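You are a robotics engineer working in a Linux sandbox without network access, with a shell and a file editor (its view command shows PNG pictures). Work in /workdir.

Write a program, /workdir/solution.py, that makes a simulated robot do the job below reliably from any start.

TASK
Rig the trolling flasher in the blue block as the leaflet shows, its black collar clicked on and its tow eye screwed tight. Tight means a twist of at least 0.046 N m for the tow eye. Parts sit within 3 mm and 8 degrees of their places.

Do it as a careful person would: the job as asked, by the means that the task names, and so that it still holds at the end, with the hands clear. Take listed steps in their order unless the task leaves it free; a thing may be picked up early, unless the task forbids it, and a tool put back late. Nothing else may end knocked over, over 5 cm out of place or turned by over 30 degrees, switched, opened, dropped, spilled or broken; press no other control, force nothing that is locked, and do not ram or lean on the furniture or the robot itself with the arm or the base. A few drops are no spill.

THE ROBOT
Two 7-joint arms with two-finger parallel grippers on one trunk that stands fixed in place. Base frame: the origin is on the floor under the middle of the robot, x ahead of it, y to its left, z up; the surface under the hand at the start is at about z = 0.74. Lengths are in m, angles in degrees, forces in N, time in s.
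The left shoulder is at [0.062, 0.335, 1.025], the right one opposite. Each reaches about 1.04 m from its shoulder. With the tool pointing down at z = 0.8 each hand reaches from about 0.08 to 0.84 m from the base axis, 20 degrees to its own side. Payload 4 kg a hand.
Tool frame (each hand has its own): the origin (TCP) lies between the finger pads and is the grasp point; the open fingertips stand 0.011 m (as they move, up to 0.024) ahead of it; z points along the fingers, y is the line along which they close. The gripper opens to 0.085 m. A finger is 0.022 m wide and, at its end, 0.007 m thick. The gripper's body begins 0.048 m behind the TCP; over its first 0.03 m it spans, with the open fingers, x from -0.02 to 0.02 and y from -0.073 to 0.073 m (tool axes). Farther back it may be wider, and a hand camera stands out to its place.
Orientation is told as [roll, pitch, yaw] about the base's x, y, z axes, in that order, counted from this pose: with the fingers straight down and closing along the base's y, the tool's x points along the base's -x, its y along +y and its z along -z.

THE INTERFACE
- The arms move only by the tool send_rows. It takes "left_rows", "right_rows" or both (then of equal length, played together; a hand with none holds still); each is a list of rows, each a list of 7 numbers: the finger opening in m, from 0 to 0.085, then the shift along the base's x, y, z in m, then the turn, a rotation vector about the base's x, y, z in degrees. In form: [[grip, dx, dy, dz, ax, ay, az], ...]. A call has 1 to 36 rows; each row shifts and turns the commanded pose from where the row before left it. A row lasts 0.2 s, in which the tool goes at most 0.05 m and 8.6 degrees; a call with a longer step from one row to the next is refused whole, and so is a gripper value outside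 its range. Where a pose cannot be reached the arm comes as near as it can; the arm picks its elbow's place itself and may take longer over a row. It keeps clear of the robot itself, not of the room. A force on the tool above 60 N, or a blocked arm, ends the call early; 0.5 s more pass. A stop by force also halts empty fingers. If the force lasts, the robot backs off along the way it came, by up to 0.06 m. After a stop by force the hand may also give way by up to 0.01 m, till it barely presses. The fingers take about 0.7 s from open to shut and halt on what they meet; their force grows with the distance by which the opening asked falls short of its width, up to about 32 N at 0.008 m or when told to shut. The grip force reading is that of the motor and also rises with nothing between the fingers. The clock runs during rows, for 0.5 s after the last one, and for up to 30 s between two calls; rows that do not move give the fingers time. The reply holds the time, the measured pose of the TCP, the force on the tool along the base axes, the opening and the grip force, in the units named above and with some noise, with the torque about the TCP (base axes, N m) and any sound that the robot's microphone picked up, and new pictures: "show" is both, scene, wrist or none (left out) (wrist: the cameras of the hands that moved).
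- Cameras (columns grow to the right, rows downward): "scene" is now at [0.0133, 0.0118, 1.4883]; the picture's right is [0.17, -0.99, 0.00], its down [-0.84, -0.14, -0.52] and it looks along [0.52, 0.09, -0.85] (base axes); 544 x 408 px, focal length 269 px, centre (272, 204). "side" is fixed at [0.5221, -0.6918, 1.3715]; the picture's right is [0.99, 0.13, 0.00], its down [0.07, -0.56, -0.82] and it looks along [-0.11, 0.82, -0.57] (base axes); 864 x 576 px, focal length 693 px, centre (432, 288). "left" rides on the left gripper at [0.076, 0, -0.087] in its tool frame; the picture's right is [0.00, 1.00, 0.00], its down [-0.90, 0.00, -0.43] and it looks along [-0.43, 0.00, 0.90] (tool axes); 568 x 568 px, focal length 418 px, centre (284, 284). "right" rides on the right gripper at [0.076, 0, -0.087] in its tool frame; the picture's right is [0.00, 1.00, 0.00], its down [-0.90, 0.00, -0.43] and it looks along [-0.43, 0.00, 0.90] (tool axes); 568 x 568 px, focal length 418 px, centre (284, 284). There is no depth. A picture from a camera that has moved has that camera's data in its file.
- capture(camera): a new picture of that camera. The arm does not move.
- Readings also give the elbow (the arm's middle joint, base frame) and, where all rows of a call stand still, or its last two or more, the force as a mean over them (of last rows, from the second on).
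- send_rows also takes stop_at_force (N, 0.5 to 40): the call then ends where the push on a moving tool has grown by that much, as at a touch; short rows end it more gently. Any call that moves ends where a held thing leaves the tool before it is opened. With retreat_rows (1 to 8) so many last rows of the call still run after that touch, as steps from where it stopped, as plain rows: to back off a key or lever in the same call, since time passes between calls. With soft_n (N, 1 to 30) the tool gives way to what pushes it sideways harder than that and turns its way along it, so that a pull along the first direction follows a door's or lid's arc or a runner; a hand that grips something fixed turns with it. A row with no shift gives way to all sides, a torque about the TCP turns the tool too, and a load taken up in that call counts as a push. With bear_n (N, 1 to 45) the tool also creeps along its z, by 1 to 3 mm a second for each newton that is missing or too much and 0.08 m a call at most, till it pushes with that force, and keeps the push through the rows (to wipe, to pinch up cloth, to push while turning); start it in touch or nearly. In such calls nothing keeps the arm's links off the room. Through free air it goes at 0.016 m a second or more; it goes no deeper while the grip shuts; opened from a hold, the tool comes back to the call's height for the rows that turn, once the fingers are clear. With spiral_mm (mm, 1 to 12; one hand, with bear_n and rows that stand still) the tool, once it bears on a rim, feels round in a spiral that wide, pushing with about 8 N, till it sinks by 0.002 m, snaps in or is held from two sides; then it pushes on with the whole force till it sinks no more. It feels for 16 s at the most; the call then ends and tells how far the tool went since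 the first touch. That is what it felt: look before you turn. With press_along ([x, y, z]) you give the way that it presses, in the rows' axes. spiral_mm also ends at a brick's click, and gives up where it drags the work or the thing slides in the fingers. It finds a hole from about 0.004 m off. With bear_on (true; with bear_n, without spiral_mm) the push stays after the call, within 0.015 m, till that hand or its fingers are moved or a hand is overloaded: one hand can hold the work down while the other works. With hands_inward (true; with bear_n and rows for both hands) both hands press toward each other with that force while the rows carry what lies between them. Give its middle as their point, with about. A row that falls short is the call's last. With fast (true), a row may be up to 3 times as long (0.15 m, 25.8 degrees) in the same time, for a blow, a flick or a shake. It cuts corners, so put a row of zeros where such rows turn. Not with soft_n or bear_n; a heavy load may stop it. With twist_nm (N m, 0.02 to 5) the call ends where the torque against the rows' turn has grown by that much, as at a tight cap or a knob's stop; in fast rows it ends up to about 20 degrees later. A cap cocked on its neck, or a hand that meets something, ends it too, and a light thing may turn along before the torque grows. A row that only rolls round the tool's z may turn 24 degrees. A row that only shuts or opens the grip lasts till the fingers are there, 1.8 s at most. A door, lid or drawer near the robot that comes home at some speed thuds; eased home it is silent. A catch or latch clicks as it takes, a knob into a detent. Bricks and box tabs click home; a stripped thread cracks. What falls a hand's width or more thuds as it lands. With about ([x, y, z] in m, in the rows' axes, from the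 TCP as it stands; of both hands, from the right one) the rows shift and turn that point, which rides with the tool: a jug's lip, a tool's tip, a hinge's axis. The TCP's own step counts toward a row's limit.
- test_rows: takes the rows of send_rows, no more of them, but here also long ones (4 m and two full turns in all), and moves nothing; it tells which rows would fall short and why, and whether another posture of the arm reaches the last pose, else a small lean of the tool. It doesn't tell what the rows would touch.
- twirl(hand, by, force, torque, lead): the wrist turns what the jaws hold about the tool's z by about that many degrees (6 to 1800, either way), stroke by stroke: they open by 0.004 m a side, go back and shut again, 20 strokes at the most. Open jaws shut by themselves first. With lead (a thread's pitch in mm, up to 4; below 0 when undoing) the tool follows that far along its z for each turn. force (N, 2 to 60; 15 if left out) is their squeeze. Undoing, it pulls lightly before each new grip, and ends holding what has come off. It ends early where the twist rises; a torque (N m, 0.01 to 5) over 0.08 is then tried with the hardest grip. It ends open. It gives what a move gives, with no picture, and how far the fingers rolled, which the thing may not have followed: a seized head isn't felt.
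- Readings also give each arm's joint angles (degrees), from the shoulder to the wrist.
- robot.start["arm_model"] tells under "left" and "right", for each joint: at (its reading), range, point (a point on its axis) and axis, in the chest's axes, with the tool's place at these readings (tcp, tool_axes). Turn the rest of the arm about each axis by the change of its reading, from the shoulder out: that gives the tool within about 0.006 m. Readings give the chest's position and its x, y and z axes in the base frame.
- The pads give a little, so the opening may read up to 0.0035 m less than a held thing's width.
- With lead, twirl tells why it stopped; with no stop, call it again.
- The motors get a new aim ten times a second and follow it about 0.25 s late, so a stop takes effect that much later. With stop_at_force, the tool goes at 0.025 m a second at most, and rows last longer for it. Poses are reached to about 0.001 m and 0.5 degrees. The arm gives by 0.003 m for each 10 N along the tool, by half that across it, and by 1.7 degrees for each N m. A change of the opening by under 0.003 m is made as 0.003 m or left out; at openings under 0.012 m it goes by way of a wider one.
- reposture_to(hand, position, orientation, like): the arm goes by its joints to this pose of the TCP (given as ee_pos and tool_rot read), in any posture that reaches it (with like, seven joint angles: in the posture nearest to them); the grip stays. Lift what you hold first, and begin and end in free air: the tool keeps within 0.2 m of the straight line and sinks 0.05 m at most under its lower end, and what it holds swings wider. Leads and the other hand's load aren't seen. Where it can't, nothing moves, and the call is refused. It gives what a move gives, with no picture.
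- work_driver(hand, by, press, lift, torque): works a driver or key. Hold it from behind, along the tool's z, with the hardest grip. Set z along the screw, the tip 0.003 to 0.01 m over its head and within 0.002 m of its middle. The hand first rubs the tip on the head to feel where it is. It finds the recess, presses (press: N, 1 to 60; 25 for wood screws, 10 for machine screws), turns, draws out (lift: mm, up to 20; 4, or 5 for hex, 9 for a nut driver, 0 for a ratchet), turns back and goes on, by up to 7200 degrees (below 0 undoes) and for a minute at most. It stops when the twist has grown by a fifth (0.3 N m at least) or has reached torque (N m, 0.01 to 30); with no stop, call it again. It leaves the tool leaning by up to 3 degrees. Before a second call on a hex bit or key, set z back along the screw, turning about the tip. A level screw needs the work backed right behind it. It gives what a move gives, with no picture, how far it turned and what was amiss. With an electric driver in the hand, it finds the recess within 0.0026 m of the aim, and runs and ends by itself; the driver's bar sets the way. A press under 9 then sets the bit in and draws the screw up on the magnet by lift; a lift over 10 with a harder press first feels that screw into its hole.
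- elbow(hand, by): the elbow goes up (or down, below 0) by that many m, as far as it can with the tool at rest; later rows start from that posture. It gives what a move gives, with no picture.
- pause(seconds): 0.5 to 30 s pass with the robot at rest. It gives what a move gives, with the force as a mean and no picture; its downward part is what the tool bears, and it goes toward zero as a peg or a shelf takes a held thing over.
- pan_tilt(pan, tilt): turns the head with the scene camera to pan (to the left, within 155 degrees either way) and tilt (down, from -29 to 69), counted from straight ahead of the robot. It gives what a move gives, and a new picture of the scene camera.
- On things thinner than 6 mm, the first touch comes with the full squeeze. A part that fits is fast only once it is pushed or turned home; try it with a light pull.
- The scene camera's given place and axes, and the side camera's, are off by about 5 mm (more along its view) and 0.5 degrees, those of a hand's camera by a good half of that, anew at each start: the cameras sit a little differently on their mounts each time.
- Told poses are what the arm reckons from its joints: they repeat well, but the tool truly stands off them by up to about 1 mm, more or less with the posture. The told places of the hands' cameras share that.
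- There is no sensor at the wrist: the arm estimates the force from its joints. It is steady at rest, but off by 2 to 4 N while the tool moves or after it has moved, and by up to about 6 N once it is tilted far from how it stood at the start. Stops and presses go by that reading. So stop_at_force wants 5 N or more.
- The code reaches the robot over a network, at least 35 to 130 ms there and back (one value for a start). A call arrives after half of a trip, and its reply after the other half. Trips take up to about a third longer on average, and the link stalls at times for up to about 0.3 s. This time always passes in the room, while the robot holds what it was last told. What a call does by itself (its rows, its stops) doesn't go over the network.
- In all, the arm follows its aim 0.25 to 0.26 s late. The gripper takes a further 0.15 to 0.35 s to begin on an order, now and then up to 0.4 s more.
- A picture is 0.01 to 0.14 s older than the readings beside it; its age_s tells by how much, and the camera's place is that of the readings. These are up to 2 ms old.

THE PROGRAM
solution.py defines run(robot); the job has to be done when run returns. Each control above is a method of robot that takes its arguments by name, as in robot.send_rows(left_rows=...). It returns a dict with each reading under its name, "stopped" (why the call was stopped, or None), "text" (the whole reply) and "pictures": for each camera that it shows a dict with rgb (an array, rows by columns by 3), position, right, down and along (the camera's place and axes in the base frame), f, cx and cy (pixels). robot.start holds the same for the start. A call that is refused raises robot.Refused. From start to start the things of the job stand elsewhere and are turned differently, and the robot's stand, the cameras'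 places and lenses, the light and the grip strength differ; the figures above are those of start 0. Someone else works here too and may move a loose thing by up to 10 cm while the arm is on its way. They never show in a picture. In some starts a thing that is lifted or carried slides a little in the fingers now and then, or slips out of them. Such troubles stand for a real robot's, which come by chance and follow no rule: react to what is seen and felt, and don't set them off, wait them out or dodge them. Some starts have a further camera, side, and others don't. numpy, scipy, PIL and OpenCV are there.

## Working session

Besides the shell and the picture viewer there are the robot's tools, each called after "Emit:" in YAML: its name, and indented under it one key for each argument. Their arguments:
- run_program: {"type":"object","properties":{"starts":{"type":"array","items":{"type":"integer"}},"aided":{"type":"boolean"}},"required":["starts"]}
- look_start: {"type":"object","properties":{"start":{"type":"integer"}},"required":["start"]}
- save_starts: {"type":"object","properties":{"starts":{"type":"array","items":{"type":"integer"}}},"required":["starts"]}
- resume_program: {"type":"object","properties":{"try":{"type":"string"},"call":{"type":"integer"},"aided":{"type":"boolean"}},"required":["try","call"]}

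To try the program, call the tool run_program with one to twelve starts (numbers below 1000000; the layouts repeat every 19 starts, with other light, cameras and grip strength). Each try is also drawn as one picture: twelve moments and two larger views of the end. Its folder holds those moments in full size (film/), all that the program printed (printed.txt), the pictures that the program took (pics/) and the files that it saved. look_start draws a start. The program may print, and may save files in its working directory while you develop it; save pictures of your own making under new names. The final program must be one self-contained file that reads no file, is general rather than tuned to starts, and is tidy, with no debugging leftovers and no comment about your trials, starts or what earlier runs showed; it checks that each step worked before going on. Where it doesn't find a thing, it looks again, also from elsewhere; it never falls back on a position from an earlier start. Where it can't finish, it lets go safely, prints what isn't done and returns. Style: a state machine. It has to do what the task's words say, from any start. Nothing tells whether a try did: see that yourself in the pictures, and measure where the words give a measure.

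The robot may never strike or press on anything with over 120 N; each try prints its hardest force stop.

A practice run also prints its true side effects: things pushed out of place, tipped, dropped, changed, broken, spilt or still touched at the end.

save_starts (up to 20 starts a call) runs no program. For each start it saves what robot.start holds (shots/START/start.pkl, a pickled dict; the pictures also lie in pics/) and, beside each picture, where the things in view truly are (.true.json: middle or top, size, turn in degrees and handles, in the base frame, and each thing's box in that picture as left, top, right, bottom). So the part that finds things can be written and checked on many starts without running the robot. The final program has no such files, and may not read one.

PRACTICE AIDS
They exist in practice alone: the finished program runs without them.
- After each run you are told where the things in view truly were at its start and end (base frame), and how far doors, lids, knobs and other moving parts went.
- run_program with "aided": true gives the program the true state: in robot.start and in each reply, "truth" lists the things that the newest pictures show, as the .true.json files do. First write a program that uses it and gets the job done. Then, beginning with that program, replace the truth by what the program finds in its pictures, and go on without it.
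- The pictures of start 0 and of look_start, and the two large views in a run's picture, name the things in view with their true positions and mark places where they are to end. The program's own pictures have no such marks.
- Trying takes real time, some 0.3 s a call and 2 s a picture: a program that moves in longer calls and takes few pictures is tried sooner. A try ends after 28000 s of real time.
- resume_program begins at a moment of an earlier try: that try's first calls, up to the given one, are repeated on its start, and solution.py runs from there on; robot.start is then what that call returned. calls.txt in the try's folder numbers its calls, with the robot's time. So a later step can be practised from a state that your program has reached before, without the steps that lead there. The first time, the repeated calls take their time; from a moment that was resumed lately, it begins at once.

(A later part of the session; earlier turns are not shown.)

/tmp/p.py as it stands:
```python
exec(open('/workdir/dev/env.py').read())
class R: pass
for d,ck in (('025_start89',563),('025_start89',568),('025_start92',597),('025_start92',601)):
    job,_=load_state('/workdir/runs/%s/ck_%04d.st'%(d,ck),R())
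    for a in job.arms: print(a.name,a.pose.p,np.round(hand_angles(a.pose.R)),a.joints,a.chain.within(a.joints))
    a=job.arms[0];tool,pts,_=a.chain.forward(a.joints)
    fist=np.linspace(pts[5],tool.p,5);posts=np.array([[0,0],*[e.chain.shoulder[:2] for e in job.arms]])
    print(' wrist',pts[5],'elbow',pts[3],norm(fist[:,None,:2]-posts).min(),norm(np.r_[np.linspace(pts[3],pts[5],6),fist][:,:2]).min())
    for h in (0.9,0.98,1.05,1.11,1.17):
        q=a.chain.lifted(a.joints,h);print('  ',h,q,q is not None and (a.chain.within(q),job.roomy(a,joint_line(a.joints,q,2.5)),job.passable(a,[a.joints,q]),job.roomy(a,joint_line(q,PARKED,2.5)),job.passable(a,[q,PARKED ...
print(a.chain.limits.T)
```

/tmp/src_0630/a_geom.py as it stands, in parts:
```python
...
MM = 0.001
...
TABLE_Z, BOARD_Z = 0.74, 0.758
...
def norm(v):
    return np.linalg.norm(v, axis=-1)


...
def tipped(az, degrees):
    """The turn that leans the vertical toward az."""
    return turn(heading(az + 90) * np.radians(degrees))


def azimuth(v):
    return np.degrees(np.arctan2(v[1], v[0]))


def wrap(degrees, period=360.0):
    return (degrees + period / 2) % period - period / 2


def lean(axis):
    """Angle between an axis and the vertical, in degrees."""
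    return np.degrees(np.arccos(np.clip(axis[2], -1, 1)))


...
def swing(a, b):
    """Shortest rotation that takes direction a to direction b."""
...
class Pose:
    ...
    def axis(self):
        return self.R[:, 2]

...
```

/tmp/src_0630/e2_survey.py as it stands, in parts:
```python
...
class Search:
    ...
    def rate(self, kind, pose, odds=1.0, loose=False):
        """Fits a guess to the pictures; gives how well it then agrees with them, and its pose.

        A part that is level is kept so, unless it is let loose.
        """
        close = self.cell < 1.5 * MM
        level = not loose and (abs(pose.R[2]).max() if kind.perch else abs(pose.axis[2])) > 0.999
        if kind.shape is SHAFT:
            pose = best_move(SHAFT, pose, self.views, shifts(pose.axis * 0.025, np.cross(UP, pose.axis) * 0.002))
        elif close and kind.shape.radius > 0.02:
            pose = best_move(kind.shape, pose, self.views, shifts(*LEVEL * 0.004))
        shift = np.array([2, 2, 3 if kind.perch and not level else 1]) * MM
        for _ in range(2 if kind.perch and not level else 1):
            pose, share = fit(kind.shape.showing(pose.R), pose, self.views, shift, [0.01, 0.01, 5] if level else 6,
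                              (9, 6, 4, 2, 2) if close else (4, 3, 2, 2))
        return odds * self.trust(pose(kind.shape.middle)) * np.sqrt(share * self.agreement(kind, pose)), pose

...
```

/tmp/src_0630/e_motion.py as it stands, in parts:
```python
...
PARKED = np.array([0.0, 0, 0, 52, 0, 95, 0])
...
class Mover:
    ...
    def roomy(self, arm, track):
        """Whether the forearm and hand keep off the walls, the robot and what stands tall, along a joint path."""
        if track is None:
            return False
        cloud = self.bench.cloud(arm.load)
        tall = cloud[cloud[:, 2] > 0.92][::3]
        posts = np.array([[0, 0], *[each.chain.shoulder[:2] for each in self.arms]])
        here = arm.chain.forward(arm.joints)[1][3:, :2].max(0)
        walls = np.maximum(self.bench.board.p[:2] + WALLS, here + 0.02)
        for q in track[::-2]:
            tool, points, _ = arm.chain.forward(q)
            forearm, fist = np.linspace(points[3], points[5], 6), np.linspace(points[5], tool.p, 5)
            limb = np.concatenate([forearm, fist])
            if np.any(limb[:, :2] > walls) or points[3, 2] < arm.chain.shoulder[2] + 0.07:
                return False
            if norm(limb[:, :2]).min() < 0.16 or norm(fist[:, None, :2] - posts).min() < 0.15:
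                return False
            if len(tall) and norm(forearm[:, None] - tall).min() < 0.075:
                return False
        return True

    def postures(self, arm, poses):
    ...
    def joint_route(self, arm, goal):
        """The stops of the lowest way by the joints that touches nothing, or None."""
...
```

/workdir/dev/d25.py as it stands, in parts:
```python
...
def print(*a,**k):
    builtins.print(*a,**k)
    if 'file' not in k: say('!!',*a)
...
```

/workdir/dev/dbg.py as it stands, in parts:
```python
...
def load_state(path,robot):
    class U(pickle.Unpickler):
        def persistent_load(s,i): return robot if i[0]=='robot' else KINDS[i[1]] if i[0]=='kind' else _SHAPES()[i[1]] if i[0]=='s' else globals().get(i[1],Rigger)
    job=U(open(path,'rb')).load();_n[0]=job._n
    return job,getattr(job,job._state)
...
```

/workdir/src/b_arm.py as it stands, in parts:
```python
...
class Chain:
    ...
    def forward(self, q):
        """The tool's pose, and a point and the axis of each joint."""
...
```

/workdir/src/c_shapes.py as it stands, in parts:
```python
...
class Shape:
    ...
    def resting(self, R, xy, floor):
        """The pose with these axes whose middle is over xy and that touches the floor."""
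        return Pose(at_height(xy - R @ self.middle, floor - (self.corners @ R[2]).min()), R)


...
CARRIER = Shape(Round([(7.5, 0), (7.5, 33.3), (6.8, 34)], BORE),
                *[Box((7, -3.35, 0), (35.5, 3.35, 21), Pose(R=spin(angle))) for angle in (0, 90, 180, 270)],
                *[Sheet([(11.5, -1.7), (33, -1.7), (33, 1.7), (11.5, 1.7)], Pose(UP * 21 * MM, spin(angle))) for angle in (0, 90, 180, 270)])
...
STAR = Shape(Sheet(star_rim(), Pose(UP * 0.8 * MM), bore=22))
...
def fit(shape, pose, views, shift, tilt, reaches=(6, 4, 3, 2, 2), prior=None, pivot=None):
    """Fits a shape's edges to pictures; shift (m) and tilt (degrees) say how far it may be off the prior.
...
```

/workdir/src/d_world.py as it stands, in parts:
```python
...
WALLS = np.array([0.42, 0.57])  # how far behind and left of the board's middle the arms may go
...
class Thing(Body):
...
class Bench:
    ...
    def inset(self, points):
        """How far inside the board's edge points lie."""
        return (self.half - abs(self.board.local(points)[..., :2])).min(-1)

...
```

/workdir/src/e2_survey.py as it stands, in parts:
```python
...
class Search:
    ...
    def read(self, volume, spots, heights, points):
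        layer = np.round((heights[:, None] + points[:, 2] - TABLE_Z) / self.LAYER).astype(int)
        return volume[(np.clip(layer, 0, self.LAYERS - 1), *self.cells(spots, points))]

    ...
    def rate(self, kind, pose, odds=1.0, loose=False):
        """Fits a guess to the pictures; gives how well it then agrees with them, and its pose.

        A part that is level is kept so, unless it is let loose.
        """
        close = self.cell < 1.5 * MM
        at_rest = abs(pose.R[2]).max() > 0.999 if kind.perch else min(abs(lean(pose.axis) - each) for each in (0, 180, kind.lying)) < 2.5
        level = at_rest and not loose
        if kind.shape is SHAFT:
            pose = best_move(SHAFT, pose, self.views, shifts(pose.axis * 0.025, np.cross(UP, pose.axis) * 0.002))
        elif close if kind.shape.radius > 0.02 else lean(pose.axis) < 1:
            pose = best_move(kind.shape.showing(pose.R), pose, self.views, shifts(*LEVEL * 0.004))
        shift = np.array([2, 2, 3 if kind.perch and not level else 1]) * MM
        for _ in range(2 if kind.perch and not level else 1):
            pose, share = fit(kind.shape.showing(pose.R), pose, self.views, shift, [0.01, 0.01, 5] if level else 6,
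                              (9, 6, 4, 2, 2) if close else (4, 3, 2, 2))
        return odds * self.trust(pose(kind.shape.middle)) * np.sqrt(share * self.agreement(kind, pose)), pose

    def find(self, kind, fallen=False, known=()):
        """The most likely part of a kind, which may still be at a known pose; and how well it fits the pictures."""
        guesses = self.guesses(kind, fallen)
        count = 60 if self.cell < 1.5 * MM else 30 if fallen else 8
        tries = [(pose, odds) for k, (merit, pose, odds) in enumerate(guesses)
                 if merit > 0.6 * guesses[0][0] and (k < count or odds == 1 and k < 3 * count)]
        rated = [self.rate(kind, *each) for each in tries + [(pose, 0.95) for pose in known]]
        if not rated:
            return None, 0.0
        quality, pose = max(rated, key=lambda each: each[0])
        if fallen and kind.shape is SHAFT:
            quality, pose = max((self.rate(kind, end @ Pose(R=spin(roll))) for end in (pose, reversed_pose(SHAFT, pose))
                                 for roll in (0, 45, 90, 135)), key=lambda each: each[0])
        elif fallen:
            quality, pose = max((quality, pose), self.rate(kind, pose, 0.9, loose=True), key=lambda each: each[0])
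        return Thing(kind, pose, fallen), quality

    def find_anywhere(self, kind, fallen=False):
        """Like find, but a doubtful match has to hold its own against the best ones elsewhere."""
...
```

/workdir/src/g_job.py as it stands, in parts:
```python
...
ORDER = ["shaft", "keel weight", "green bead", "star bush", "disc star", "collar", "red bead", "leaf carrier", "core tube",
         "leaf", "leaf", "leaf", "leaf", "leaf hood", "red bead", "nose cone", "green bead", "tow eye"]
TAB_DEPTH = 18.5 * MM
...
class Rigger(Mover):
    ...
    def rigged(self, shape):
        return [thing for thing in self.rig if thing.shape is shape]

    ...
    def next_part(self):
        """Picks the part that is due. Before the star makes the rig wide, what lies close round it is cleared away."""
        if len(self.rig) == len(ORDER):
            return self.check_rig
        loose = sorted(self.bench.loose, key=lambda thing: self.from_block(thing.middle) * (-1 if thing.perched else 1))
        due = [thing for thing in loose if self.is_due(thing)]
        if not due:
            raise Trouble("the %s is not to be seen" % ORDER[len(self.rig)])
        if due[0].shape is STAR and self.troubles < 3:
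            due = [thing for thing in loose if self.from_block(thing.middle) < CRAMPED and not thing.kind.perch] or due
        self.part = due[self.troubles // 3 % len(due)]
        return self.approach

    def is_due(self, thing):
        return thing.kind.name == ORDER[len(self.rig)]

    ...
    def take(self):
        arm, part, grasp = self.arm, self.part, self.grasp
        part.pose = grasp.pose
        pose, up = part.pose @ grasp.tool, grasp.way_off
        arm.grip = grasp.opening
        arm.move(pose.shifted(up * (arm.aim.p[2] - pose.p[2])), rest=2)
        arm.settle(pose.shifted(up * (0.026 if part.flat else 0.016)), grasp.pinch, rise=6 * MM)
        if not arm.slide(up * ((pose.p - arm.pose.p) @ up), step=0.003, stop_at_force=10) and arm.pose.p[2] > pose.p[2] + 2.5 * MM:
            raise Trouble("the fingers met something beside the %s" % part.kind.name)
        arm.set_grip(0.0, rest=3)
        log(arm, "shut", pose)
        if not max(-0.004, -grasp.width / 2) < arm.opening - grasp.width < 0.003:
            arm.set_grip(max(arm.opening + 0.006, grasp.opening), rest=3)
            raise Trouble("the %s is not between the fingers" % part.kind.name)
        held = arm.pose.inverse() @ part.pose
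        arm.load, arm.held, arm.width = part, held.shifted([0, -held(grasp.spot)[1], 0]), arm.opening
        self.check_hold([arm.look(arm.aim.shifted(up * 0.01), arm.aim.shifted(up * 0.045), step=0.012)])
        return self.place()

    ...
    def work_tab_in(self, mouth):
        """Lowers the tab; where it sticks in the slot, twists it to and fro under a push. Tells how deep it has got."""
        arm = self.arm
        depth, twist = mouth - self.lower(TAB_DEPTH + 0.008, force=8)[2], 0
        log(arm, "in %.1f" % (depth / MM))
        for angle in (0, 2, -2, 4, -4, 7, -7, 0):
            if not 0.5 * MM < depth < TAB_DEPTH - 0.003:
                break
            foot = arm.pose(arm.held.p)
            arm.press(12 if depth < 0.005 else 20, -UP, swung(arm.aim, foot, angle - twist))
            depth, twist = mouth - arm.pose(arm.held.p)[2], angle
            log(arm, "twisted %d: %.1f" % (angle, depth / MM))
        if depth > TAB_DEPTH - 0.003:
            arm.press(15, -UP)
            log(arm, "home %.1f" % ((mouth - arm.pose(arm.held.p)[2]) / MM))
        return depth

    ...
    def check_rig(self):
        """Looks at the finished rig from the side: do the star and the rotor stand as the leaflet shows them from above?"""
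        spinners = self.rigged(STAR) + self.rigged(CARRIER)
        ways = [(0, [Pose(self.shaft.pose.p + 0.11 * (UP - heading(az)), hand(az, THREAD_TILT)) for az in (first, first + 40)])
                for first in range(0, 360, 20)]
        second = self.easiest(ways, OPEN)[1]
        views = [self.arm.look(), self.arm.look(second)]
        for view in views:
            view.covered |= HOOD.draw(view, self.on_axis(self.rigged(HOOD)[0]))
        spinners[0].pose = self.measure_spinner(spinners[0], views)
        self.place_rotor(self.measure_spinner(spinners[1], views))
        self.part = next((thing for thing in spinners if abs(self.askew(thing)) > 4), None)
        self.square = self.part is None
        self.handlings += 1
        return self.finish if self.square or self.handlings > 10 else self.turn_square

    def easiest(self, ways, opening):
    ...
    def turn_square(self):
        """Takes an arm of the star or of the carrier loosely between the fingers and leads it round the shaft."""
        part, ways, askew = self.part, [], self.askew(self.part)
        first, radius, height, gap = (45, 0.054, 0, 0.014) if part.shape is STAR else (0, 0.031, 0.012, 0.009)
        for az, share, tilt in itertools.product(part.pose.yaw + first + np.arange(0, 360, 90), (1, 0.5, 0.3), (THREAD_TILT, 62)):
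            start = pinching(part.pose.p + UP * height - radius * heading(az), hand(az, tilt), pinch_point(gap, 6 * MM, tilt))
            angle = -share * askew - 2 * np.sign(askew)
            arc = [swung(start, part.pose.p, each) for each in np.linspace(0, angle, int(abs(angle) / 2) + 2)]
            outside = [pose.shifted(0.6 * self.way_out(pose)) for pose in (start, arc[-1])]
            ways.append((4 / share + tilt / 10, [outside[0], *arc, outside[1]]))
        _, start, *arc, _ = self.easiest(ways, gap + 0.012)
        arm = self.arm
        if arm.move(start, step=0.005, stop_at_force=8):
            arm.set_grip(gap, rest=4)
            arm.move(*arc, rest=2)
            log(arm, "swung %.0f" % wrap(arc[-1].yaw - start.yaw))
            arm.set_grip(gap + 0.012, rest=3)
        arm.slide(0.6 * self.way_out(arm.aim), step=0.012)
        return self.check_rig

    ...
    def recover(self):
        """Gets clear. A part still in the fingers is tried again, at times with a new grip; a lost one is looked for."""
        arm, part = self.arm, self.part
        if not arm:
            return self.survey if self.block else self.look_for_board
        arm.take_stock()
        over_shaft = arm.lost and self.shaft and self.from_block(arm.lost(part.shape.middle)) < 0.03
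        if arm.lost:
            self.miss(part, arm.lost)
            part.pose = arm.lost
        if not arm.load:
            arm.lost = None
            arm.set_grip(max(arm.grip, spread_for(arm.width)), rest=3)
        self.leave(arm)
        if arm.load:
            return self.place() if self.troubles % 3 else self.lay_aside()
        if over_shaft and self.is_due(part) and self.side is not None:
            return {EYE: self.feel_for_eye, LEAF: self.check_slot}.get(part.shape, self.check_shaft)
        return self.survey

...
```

```bash
cd /workdir; python3 - <<'E'
import sys;sys.path.insert(0,'/workdir/dev');from sub import sub
sub('e2_survey.py','''        at_rest = abs(pose.R[2]).max() > 0.999 if kind.perch else min(abs(lean(pose.axis) - each) for each in (0, 180, kind.lying)) < 2.5
        level = at_rest and not loose
''','''        level = not loose and (abs(pose.R[2]).max() if kind.perch else abs(pose.axis[2])) > 0.999
''')
sub('e2_survey.py','''        return Thing(kind, pose, fallen), quality

''','''        return Thing(kind, self.at_rest(kind, pose), fallen), quality

    def at_rest(self, kind, pose):
        """A tapered part that lies on the open board leans as its shape makes it."""
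        middle = pose(kind.shape.middle)
        if kind.lying == 90 or abs(lean(pose.axis) - kind.lying) > 10 or self.bench.inset(middle) < 0.01:
            return pose
        axes = swing(pose.axis, tipped(azimuth(pose.axis), kind.lying)[:, 2]) @ pose.R
        return fit(kind.shape, kind.shape.resting(axes, middle, BOARD_Z), self.views, [0.002, 0.002, 0.0005], [0.01, 0.01, 5], (3, 2, 2))[0]

''')
sub('g_job.py','''< arm.opening - grasp.width < 0.003:''','''< arm.opening - grasp.width < (0.003 if grasp.final or part.flat else 0.0075):''')
sub('g_job.py','''            if not 0.5 * MM < depth < TAB_DEPTH - 0.003:''','''            if not -1 * MM < depth < TAB_DEPTH - 0.003:''')
sub('e_motion.py','''        posts = np.array([[0, 0], *[each.chain.shoulder[:2] for each in self.arms]])
        here = arm.chain.forward(arm.joints)[1][3:, :2].max(0)
        walls = np.maximum(self.bench.board.p[:2] + WALLS, here + 0.02)
        for q in track[::-2]:
            tool, points, _ = arm.chain.forward(q)
            forearm, fist = np.linspace(points[3], points[5], 6), np.linspace(points[5], tool.p, 5)
            limb = np.concatenate([forearm, fist])
            if np.any(limb[:, :2] > walls) or points[3, 2] < arm.chain.shoulder[2] + 0.07:
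                return False
            if norm(limb[:, :2]).min() < 0.16 or norm(fist[:, None, :2] - posts).min() < 0.15:
                return False
            if len(tall) and norm(forearm[:, None] - tall).min() < 0.075:
                return False
        return True
''','''        least = np.minimum(0, self.leeway(arm, arm.joints, tall) - [0.02, 0.02, 0.02, 0.025, 0.025, 0.005])
        return all(np.all(self.leeway(arm, q, tall) >= least) for q in track[::-2])

    def leeway(self, arm, q, tall):
        """The room that a posture has to spare: to the two walls, under the elbow, to trunk and shoulders, to tall things."""
        tool, points, _ = arm.chain.forward(q)
        forearm, fist = np.linspace(points[3], points[5], 6), np.linspace(points[5], tool.p, 5)
        limb, posts = np.concatenate([forearm, fist])[:, :2], np.array([[0, 0], *[each.chain.shoulder[:2] for each in self.arms]])
        return np.r_[self.bench.board.p[:2] + WALLS - limb.max(0), points[3, 2] - arm.chain.shoulder[2] - 0.07,
                     norm(limb).min() - 0.16, norm(fist[:, None, :2] - posts).min() - 0.15,
                     norm(forearm[:, None] - tall).min(initial=1) - 0.075]
''')
sub('e_motion.py','''        """Whether the forearm and hand keep off the walls, the robot and what stands tall, along a joint path."""''',
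'''        """Whether the arm has leeway all along a joint path. Where it is short of it now, it may use a little more."""''')
sub('g_job.py','''        self.part = next((thing for thing in spinners if abs(self.askew(thing)) > 4), None)
        self.square = self.part is None
        self.handlings += 1
        return self.finish if self.square or self.handlings > 10 else self.turn_square
''','''        self.square = all(abs(self.askew(thing)) < 4.5 for thing in spinners)
        self.handlings += 1
        return self.finish if self.square or self.handlings > 10 else self.turn_square
''')
sub('g_job.py','''        """Takes an arm of the star or of the carrier loosely between the fingers and leads it round the shaft."""
        part, ways, askew = self.part, [], self.askew(self.part)
''','''        """Turns the rotor in line with the star, or else the star, which takes the rotor along, in line with the block."""
        star, carrier = self.rigged(STAR)[0], self.rigged(CARRIER)[0]
        apart = wrap(carrier.pose.yaw - star.pose.yaw, 90)
        if abs(apart) > 5:
            return self.lead_round(carrier, 1.2 * apart)
        return self.lead_round(star, wrap(self.askew(star) + apart / 2, 90))

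    def lead_round(self, part, askew):
        """Takes an arm of the star or of the carrier loosely between the fingers and leads it round the shaft."""
        self.part, ways = part, []
''')
sub('g_job.py','''        if over_shaft and self.is_due(part) and self.side is not None:
''','''        if len(self.rig) == len(ORDER):
            return self.check_rig
        if over_shaft and self.is_due(part) and self.side is not None:
''')
E
python3 /tmp/p.py | grep -v "^left"; timeout 500 python3 dev/tclose.py 025 97,90 'cone|bush' | cut -c1-170; cat > /tmp/p2.py <<'E'
exec(open('/workdir/dev/env.py').read())
class R: pass
for d,ck in (('025_start89',563),('025_start92',597)):
    job,_=load_state('/workdir/runs/%s/ck_%04d.st'%(d,ck),R())
    print(job.joint_route(job.arms[0],PARKED))
E
python3 /tmp/p2.py
```

```text
right [0.3408 0.0135 0.839 ] [-34.  52.] [  69.2   51.6  -18.1   98.1   59.4   79.2 -156.4] True
 wrist [0.1383 0.1498 1.0298] elbow [ 0.182  -0.0247  1.2877] 0.1914777717742066 0.17053474663673746
   0.9 [  68.2774   44.9142  -19.5575   97.1289   56.8827   83.7134 -150.2808] (np.True_, True, True, True, False)
   0.98 [  67.2692   37.2186  -21.0767   93.4073   54.3123   90.5007 -141.3786] (np.True_, True, True, True, False)
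   1.05 [  66.6125   31.883   -22.1261   87.9014   53.2382   97.1725 -133.1002] (np.True_, True, True, True, True)
   1.11 [  66.2779   28.5694  -22.9346   81.4776   53.4983  103.3788 -125.6938] (np.True_, False, False, True, True)
   1.17 [  66.6583   26.4838  -23.0646   73.342    54.9435  109.7681 -117.651 ] (np.True_, False, False, True, True)
right [0.3409 0.0135 0.8389] [-34.  52.] [  69.2   51.6  -18.1   98.1   59.4   79.2 -156.3] True
 wrist [0.1383 0.1498 1.0298] elbow [ 0.182  -0.0247  1.2877] 0.1914777717742066 0.17053474663673746
   0.9 [  68.2774   44.9142  -19.5575   97.1289   56.8827   83.7134 -150.1808] (np.True_, True, True, True, False)
   0.98 [  67.2692   37.2186  -21.0767   93.4073   54.3123   90.5007 -141.2786] (np.True_, True, True, True, False)
   1.05 [  66.6125   31.883   -22.1261   87.9014   53.2382   97.1725 -133.0002] (np.True_, True, True, True, True)
   1.11 [  66.2779   28.5694  -22.9346   81.4776   53.4983  103.3788 -125.5938] (np.True_, False, False, True, True)
   1.17 [  66.6583   26.4838  -23.0646   73.342    54.9435  109.7681 -117.551 ] (np.True_, False, False, True, True)
right [0.3372 0.0144 0.8405] [-31.  52.] [  70.2   50.7  -17.9  100.5   60.8   77.7 -156.6] True
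 wrist [0.1276 0.1399 1.0303] elbow [ 0.1752 -0.0265  1.2928] 0.18937445748915196 0.16120471777399495
   0.9 [  69.2145   43.9275  -19.4191   99.5292   58.0741   82.0778 -150.2371] (np.True_, True, True, True, False)
   0.98 [  68.0931   36.0182  -21.0309   95.7961   55.1824   88.7547 -140.9472] (np.True_, True, True, True, False)
   1.05 [  67.3187   30.5195  -22.154    90.2875   53.8324   95.3399 -132.3972] (np.True_, True, True, True, True)
   1.11 [  66.9045   27.0787  -22.9644   83.8877   53.8266  101.4567 -124.8264] (np.True_, False, False, True, True)
   1.17 [  67.1843   24.8799  -23.1208   75.8264   54.9845  107.7729 -116.7393] (np.True_, False, False, True, True)
right [0.3375 0.0143 0.8405] [-31.  52.] [  70.1   50.6  -17.9  100.5   60.8   77.6 -156.6] True
 wrist [0.1284 0.1398 1.0311] elbow [ 0.1756 -0.0272  1.2933] 0.18983090053237528 0.16162864948861813
   0.9 [  69.118    43.8726  -19.4127   99.5177   58.0787   81.9588 -150.2616] (np.True_, True, True, True, False)
   0.98 [  67.9952   35.9729  -21.0264   95.7683   55.172    88.6415 -140.9649] (np.True_, True, True, True, False)
   1.05 [  67.2211   30.4846  -22.1498   90.2455   53.8094   95.2331 -132.4148] (np.True_, True, True, True, True)
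   1.11 [  66.8037   27.0548  -22.9677   83.8329   53.7956  101.3594 -124.8494] (np.True_, False, False, True, True)
   1.17 [  67.088    24.8669  -23.1221   75.7578   54.9425  107.6845 -116.7688] (np.True_, False, False, True, True)
[[-175. -126. -175.    2. -175. -117. -175.]
 [ 175.  126.  175.  145.  175.  117.  175.]]
97 059 star bush lean 0 az 39 yaw -0 q 0.72 TRUE err [-0.1  0.4  0. ] tilt 0 yaw -133.0 | was lean 0.0 yaw -0.1 
97 140 nose cone lean 0 az 94 yaw -0 q 0.84 TRUE err [0.1 0.6 0.1] tilt 0 yaw -90.0 | was lean 0.0 yaw -0.1 
97 146 nose cone lean 93 az -87 yaw 91 q 0.72 TRUE err [ 0.1 -1.5 -0.4] tilt 104 yaw 106.0 | was lean 92.8 yaw 91.4 BAD
97 150 nose cone lean 92 az -87 yaw 91 q 0.75 TRUE err [ 0.1 -0.7 -0.5] tilt 104 yaw 106.0 | was lean 92.2 yaw 91.0 BAD
97 154 nose cone lean 91 az -87 yaw 89 q 0.71 TRUE err [ 0.1 -1.1 -0.2] tilt 105 yaw 106.0 | was lean 91.1 yaw 89.1 BAD
97 158 nose cone lean 106 az 16 yaw -166 q 0.75 TRUE err [-0.3  0.1 -0.3] tilt 106 yaw 106.0 | was lean 106.4 yaw -165.6 
97 161 nose cone lean 121 az 30 yaw -158 q 0.69 TRUE err [-1.6 -0.5  0.2] tilt 121 yaw 111.0 | was lean 128.9 yaw -159.9 
97 164 nose cone lean 121 az 23 yaw -167 q 0.69 TRUE err [-1.8 -0.7  0.5] tilt 121 yaw 109.0 | was lean 129.1 yaw -163.3 
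97 167 nose cone lean 121 az 20 yaw -169 q 0.70 TRUE err [-2.6 -1.7  0.3] tilt 121 yaw 110.0 | was lean 128.3 yaw -166.5 BAD
97 170 nose cone lean 121 az 23 yaw -166 q 0.68 TRUE err [-3.1 -0.4 -0.1] tilt 121 yaw 108.0 | was lean 128.8 yaw -165.3 BAD
97 173 nose cone lean 121 az 24 yaw -166 q 0.69 TRUE err [-1.9 -1.4  0.3] tilt 121 yaw 109.0 | was lean 128.0 yaw -164.0 
97 177 nose cone lean 121 az 19 yaw -165 q 0.67 TRUE err [-0.3 -0.1  0.5] tilt 121 yaw 109.0 | was lean 122.4 yaw -164.9 
97 178 nose cone lean 121 az 21 yaw -168 q 0.72 TRUE err [-0.7 -0.3  0.6] tilt 121 yaw 109.0 | was lean 123.3 yaw -165.9 
97 181 nose cone lean 0 az -109 yaw -0 q 0.81 TRUE err [-0.7  0.2 -0.7] tilt 0 yaw -168.0 | was lean 0.0 yaw -0.1 
90 040 star bush lean 122 az -130 yaw 45 q 0.74 TRUE err [0.5 0.6 0.3] tilt 121 yaw -68.0 | was lean 122.3 yaw 45.2 
90 043 star bush lean 0 az -87 yaw 0 q 0.81 TRUE err [ 0.8 -0.9 -0.9] tilt 0 yaw -113.0 | was lean 0.0 yaw 0.0 
90 044 star bush lean 0 az -18 yaw 0 q 0.78 TRUE err [ 1.1  0.4 -1. ] tilt 0 yaw -113.0 | was lean 0.0 yaw 0.0 
90 125 nose cone lean 0 az 65 yaw 0 q 0.72 TRUE err [-0.3  0.8 -0.1] tilt 0 yaw -90.0 | was lean 0.0 yaw 0.1 
18 5 1.1 s each
[array([  69.2,   51.6,  -18.1,   98.1,   59.4,   79.2, -156.4]), array([  66.6125,   31.883 ,  -22.1261,   87.9014,   53.2382,   97.1725, -133.1002]), array([ 0.,  0.,  0., 52.,  0., 95.,  0.])]
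[array([  70.2,   50.7,  -17.9,  100.5,   60.8,   77.7, -156.6]), array([  67.3187,   30.5195,  -22.154 ,   90.2875,   53.8324,   95.3399, -132.3972]), array([ 0.,  0.,  0., 52.,  0., 95.,  0.])]
```

```bash
cd /workdir; wc -l src/*; cat mk.sh; cat dev/dbg.py; cat dev/drive.py
```

```text
   135 src/a_geom.py
   332 src/b_arm.py
   353 src/c_shapes.py
   195 src/d_world.py
   315 src/e2_survey.py
   171 src/e_motion.py
   120 src/f_grasp.py
  1057 src/g_job.py
  2678 total
#!/bin/bash
# usage: mk.sh [UNTIL] [RESUME file]
cd /workdir
(cat src/*.py dev/dbg.py; echo "UNTIL=${1:-99};RESUME='${2:+/workdir/$2}'"; cat ${DRIVE:-dev/drive.py}) > solution.py
python3 -c "exec(open('/workdir/solution.py').read())"


# ---- development helpers
import pickle, os, io
np.set_printoptions(precision=4,suppress=True,linewidth=160)
def say(*a):
    print(*a,file=open('log.txt','a'))
def keep(view,name):
    cv2.imwrite(name+'.png',view.rgb[...,::-1])
    pickle.dump(dict(f=view.f,cx=view.centre[0]+.5,cy=view.centre[1]+.5,cam=(view.camera.p,view.camera.R),tool=None if view.tool is None else (view.tool.p,view.tool.R),opening=view.opening),open(name+'.pkl','wb'))
def loadv(name):
    name=name[:-4] if name[-4:] in('.png','.pkl') else name
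    d=pickle.load(open(name+'.pkl','rb'));d['rgb']=cv2.imread(name+'.png')[...,::-1].copy()
    return View(d,Pose(*d['cam']),d['tool'] and Pose(*d['tool']),d['opening'])
_n=[0]
def note(tag,thing,prior,share,views):
    _n[0]+=1
    if thing is None:
        say('#%03d'%_n[0],tag,'NOTHING')
        for i,v in enumerate(views): keep(v,'v%03d%s_%s_nothing'%(_n[0],'abcdefghijklmnopqrstuvwxyz'[i],tag))
        return
    k=thing.kind;h=UP*k.hold
    d='' if prior is None else 'd %s rot %s'%(np.round((thing.pose(h)-prior(h))/MM,1),np.round(np.degrees(rotvec(thing.pose.R@prior.R.T)),1))
    say('#%03d'%_n[0],tag,k.name,np.round(thing.pose(h),4),'lean %.1f yaw %.1f'%(lean(thing.pose.axis),thing.pose.yaw),d,'share %.3f'%share,truth_of(tag,thing))
    for i,v in enumerate(views):
        name='v%03d%s_%s_%s'%(_n[0],'abcdefghijklmnopqrstuvwxyz'[i],tag.replace(' ',''),k.name.replace(' ',''))
        keep(v,name);pickle.dump((k.name,thing.pose.p,thing.pose.R,None if prior is None else (prior.p,prior.R)),open(name+'.fit','wb'))
_T={}
_NAMES={'green rig bead':'green bead','red rig bead':'red bead','rotor leaf':'leaf','flasher shaft':'shaft','star collar':'collar'}
def truth_of(tag,thing):
    try:
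        pose=_T['arm'].pose@thing.pose if tag in('held','slid') else thing.pose
        name='shaft' if thing.kind.name=='rod' else thing.kind.name
        m=pose(KINDS[name].shape.middle)
        c=[t for t in _T.get('truth') or [] if _NAMES.get(t['name'],t['name'])==name and 'centre' in t]
        if not c or tag=='survey': return ''
        t=min(c,key=lambda t:norm(m-t['centre']))
        return 'TRUE err %s tilt %s yaw %s'%(np.round((m-t['centre'])/MM,1),t.get('tilt'),t.get('yaw'))
    except Exception as e: return repr(e)
def log(a,tag='',tgt=None):
    r=a.reply;n=a.name;_T['arm']=a
    say('   ',tag,n[0],'t',r['t'],np.round(a.pose.p,4),np.round(hand_angles(a.pose.R)).astype(int),'F',r[n+'_force'],'o',r[n+'_opening'],'' if tgt is None else np.round((a.pose.p-tgt.p)*1000,1),(r.get('stopped') or '')[:40],extra(r))
def extra(r):
    return ' | '.join(l for l in r.get('text','').splitlines() if not l.startswith(('t:','left_','right_','chest','head pan','stopped','hardest')) and 'joints allow' not in l)[:200]
class Counted:
    def __init__(s,robot,n=0): s._r=robot;s.n=n;s.start=robot.start;s.Refused=robot.Refused
    def __getattr__(s,k):
        f=getattr(s._r,k)
        def g(**kw):
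            try: r=f(**kw)
            except s.Refused as e:
                say('    [REFUSED %s]'%k,str(e)[:300],{a:np.round(b,2).tolist() if isinstance(b,list) else b for a,b in kw.items() if 'rows' not in a});raise
            s.n+=1
            if r.get('pictures') and r.get('truth'):
                _T['truth']=r['truth'];pickle.dump((s.n,r.get('t'),r['truth']),open('truth.log','ab'))
            if k in('send_rows','reposture_to','elbow','twirl'):
                pickle.dump((s.n,k,kw,{a:b for a,b in r.items() if a not in('pictures','truth')}),open('moves.log','ab'))
                if r['stopped'] and 'as much as was asked' not in r['stopped']: say('    [STOP %d]'%s.n,r['stopped'][:200],r['left_elbow'],r['right_elbow'])
                if 'heard' in r['text']: say('    [%d t=%s]'%(s.n,r['t']),[l for l in r['text'].splitlines() if 'heard' in l])
            return r
        return g
_SHAPES=lambda:{**{k:v for k,v in globals().items() if isinstance(v,Shape)},**{'stand%d'%i:v for i,v in enumerate(STANDS.values())}}
class _P(pickle.Pickler):
    def persistent_id(s,o):
        if isinstance(o,Counted): return ('robot',)
        if isinstance(o,Kind) and o.name in KINDS: return ('kind',o.name)
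        if isinstance(o,Shape):
            for k,v in _SHAPES().items():
                if v is o: return ('s',k)
        if isinstance(o,type) and globals().get(o.__name__) is o: return ('g',o.__name__)
def checkpoint(job,state):
    if state is None: return
    job._state=state.__name__;job._n=_n[0]
    for a in job.arms: a.reply={k:v for k,v in a.reply.items() if k not in('pictures','truth','arm_model')}
    _P(open('ck_%04d.st'%job.robot.n,'wb')).dump(job)
    say('== ck',job.robot.n,state.__name__,len(job.rig),job.part and job.part.kind.name,'t',max(a.reply['t'] for a in job.arms))
    if len(job.rig)>=UNTIL: raise SystemExit
def load_state(path,robot):
    class U(pickle.Unpickler):
        def persistent_load(s,i): return robot if i[0]=='robot' else KINDS[i[1]] if i[0]=='kind' else _SHAPES()[i[1]] if i[0]=='s' else globals().get(i[1],Rigger)
    job=U(open(path,'rb')).load();_n[0]=job._n
    return job,getattr(job,job._state)
UNTIL=99

import builtins
def print(*a,**k):
    builtins.print(*a,**k)
    if 'file' not in k: say('!!',*a)
def run(robot):
    robot=Counted(robot)
    if RESUME:
        robot.n=int(RESUME[-7:-3]);job,state=load_state(RESUME,robot);job.get_bearings=state
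    else: job=Rigger(robot)
    try: job.run()
    except SystemExit: pass
    except Exception:
        import traceback;print(traceback.format_exc()[-900:])
```

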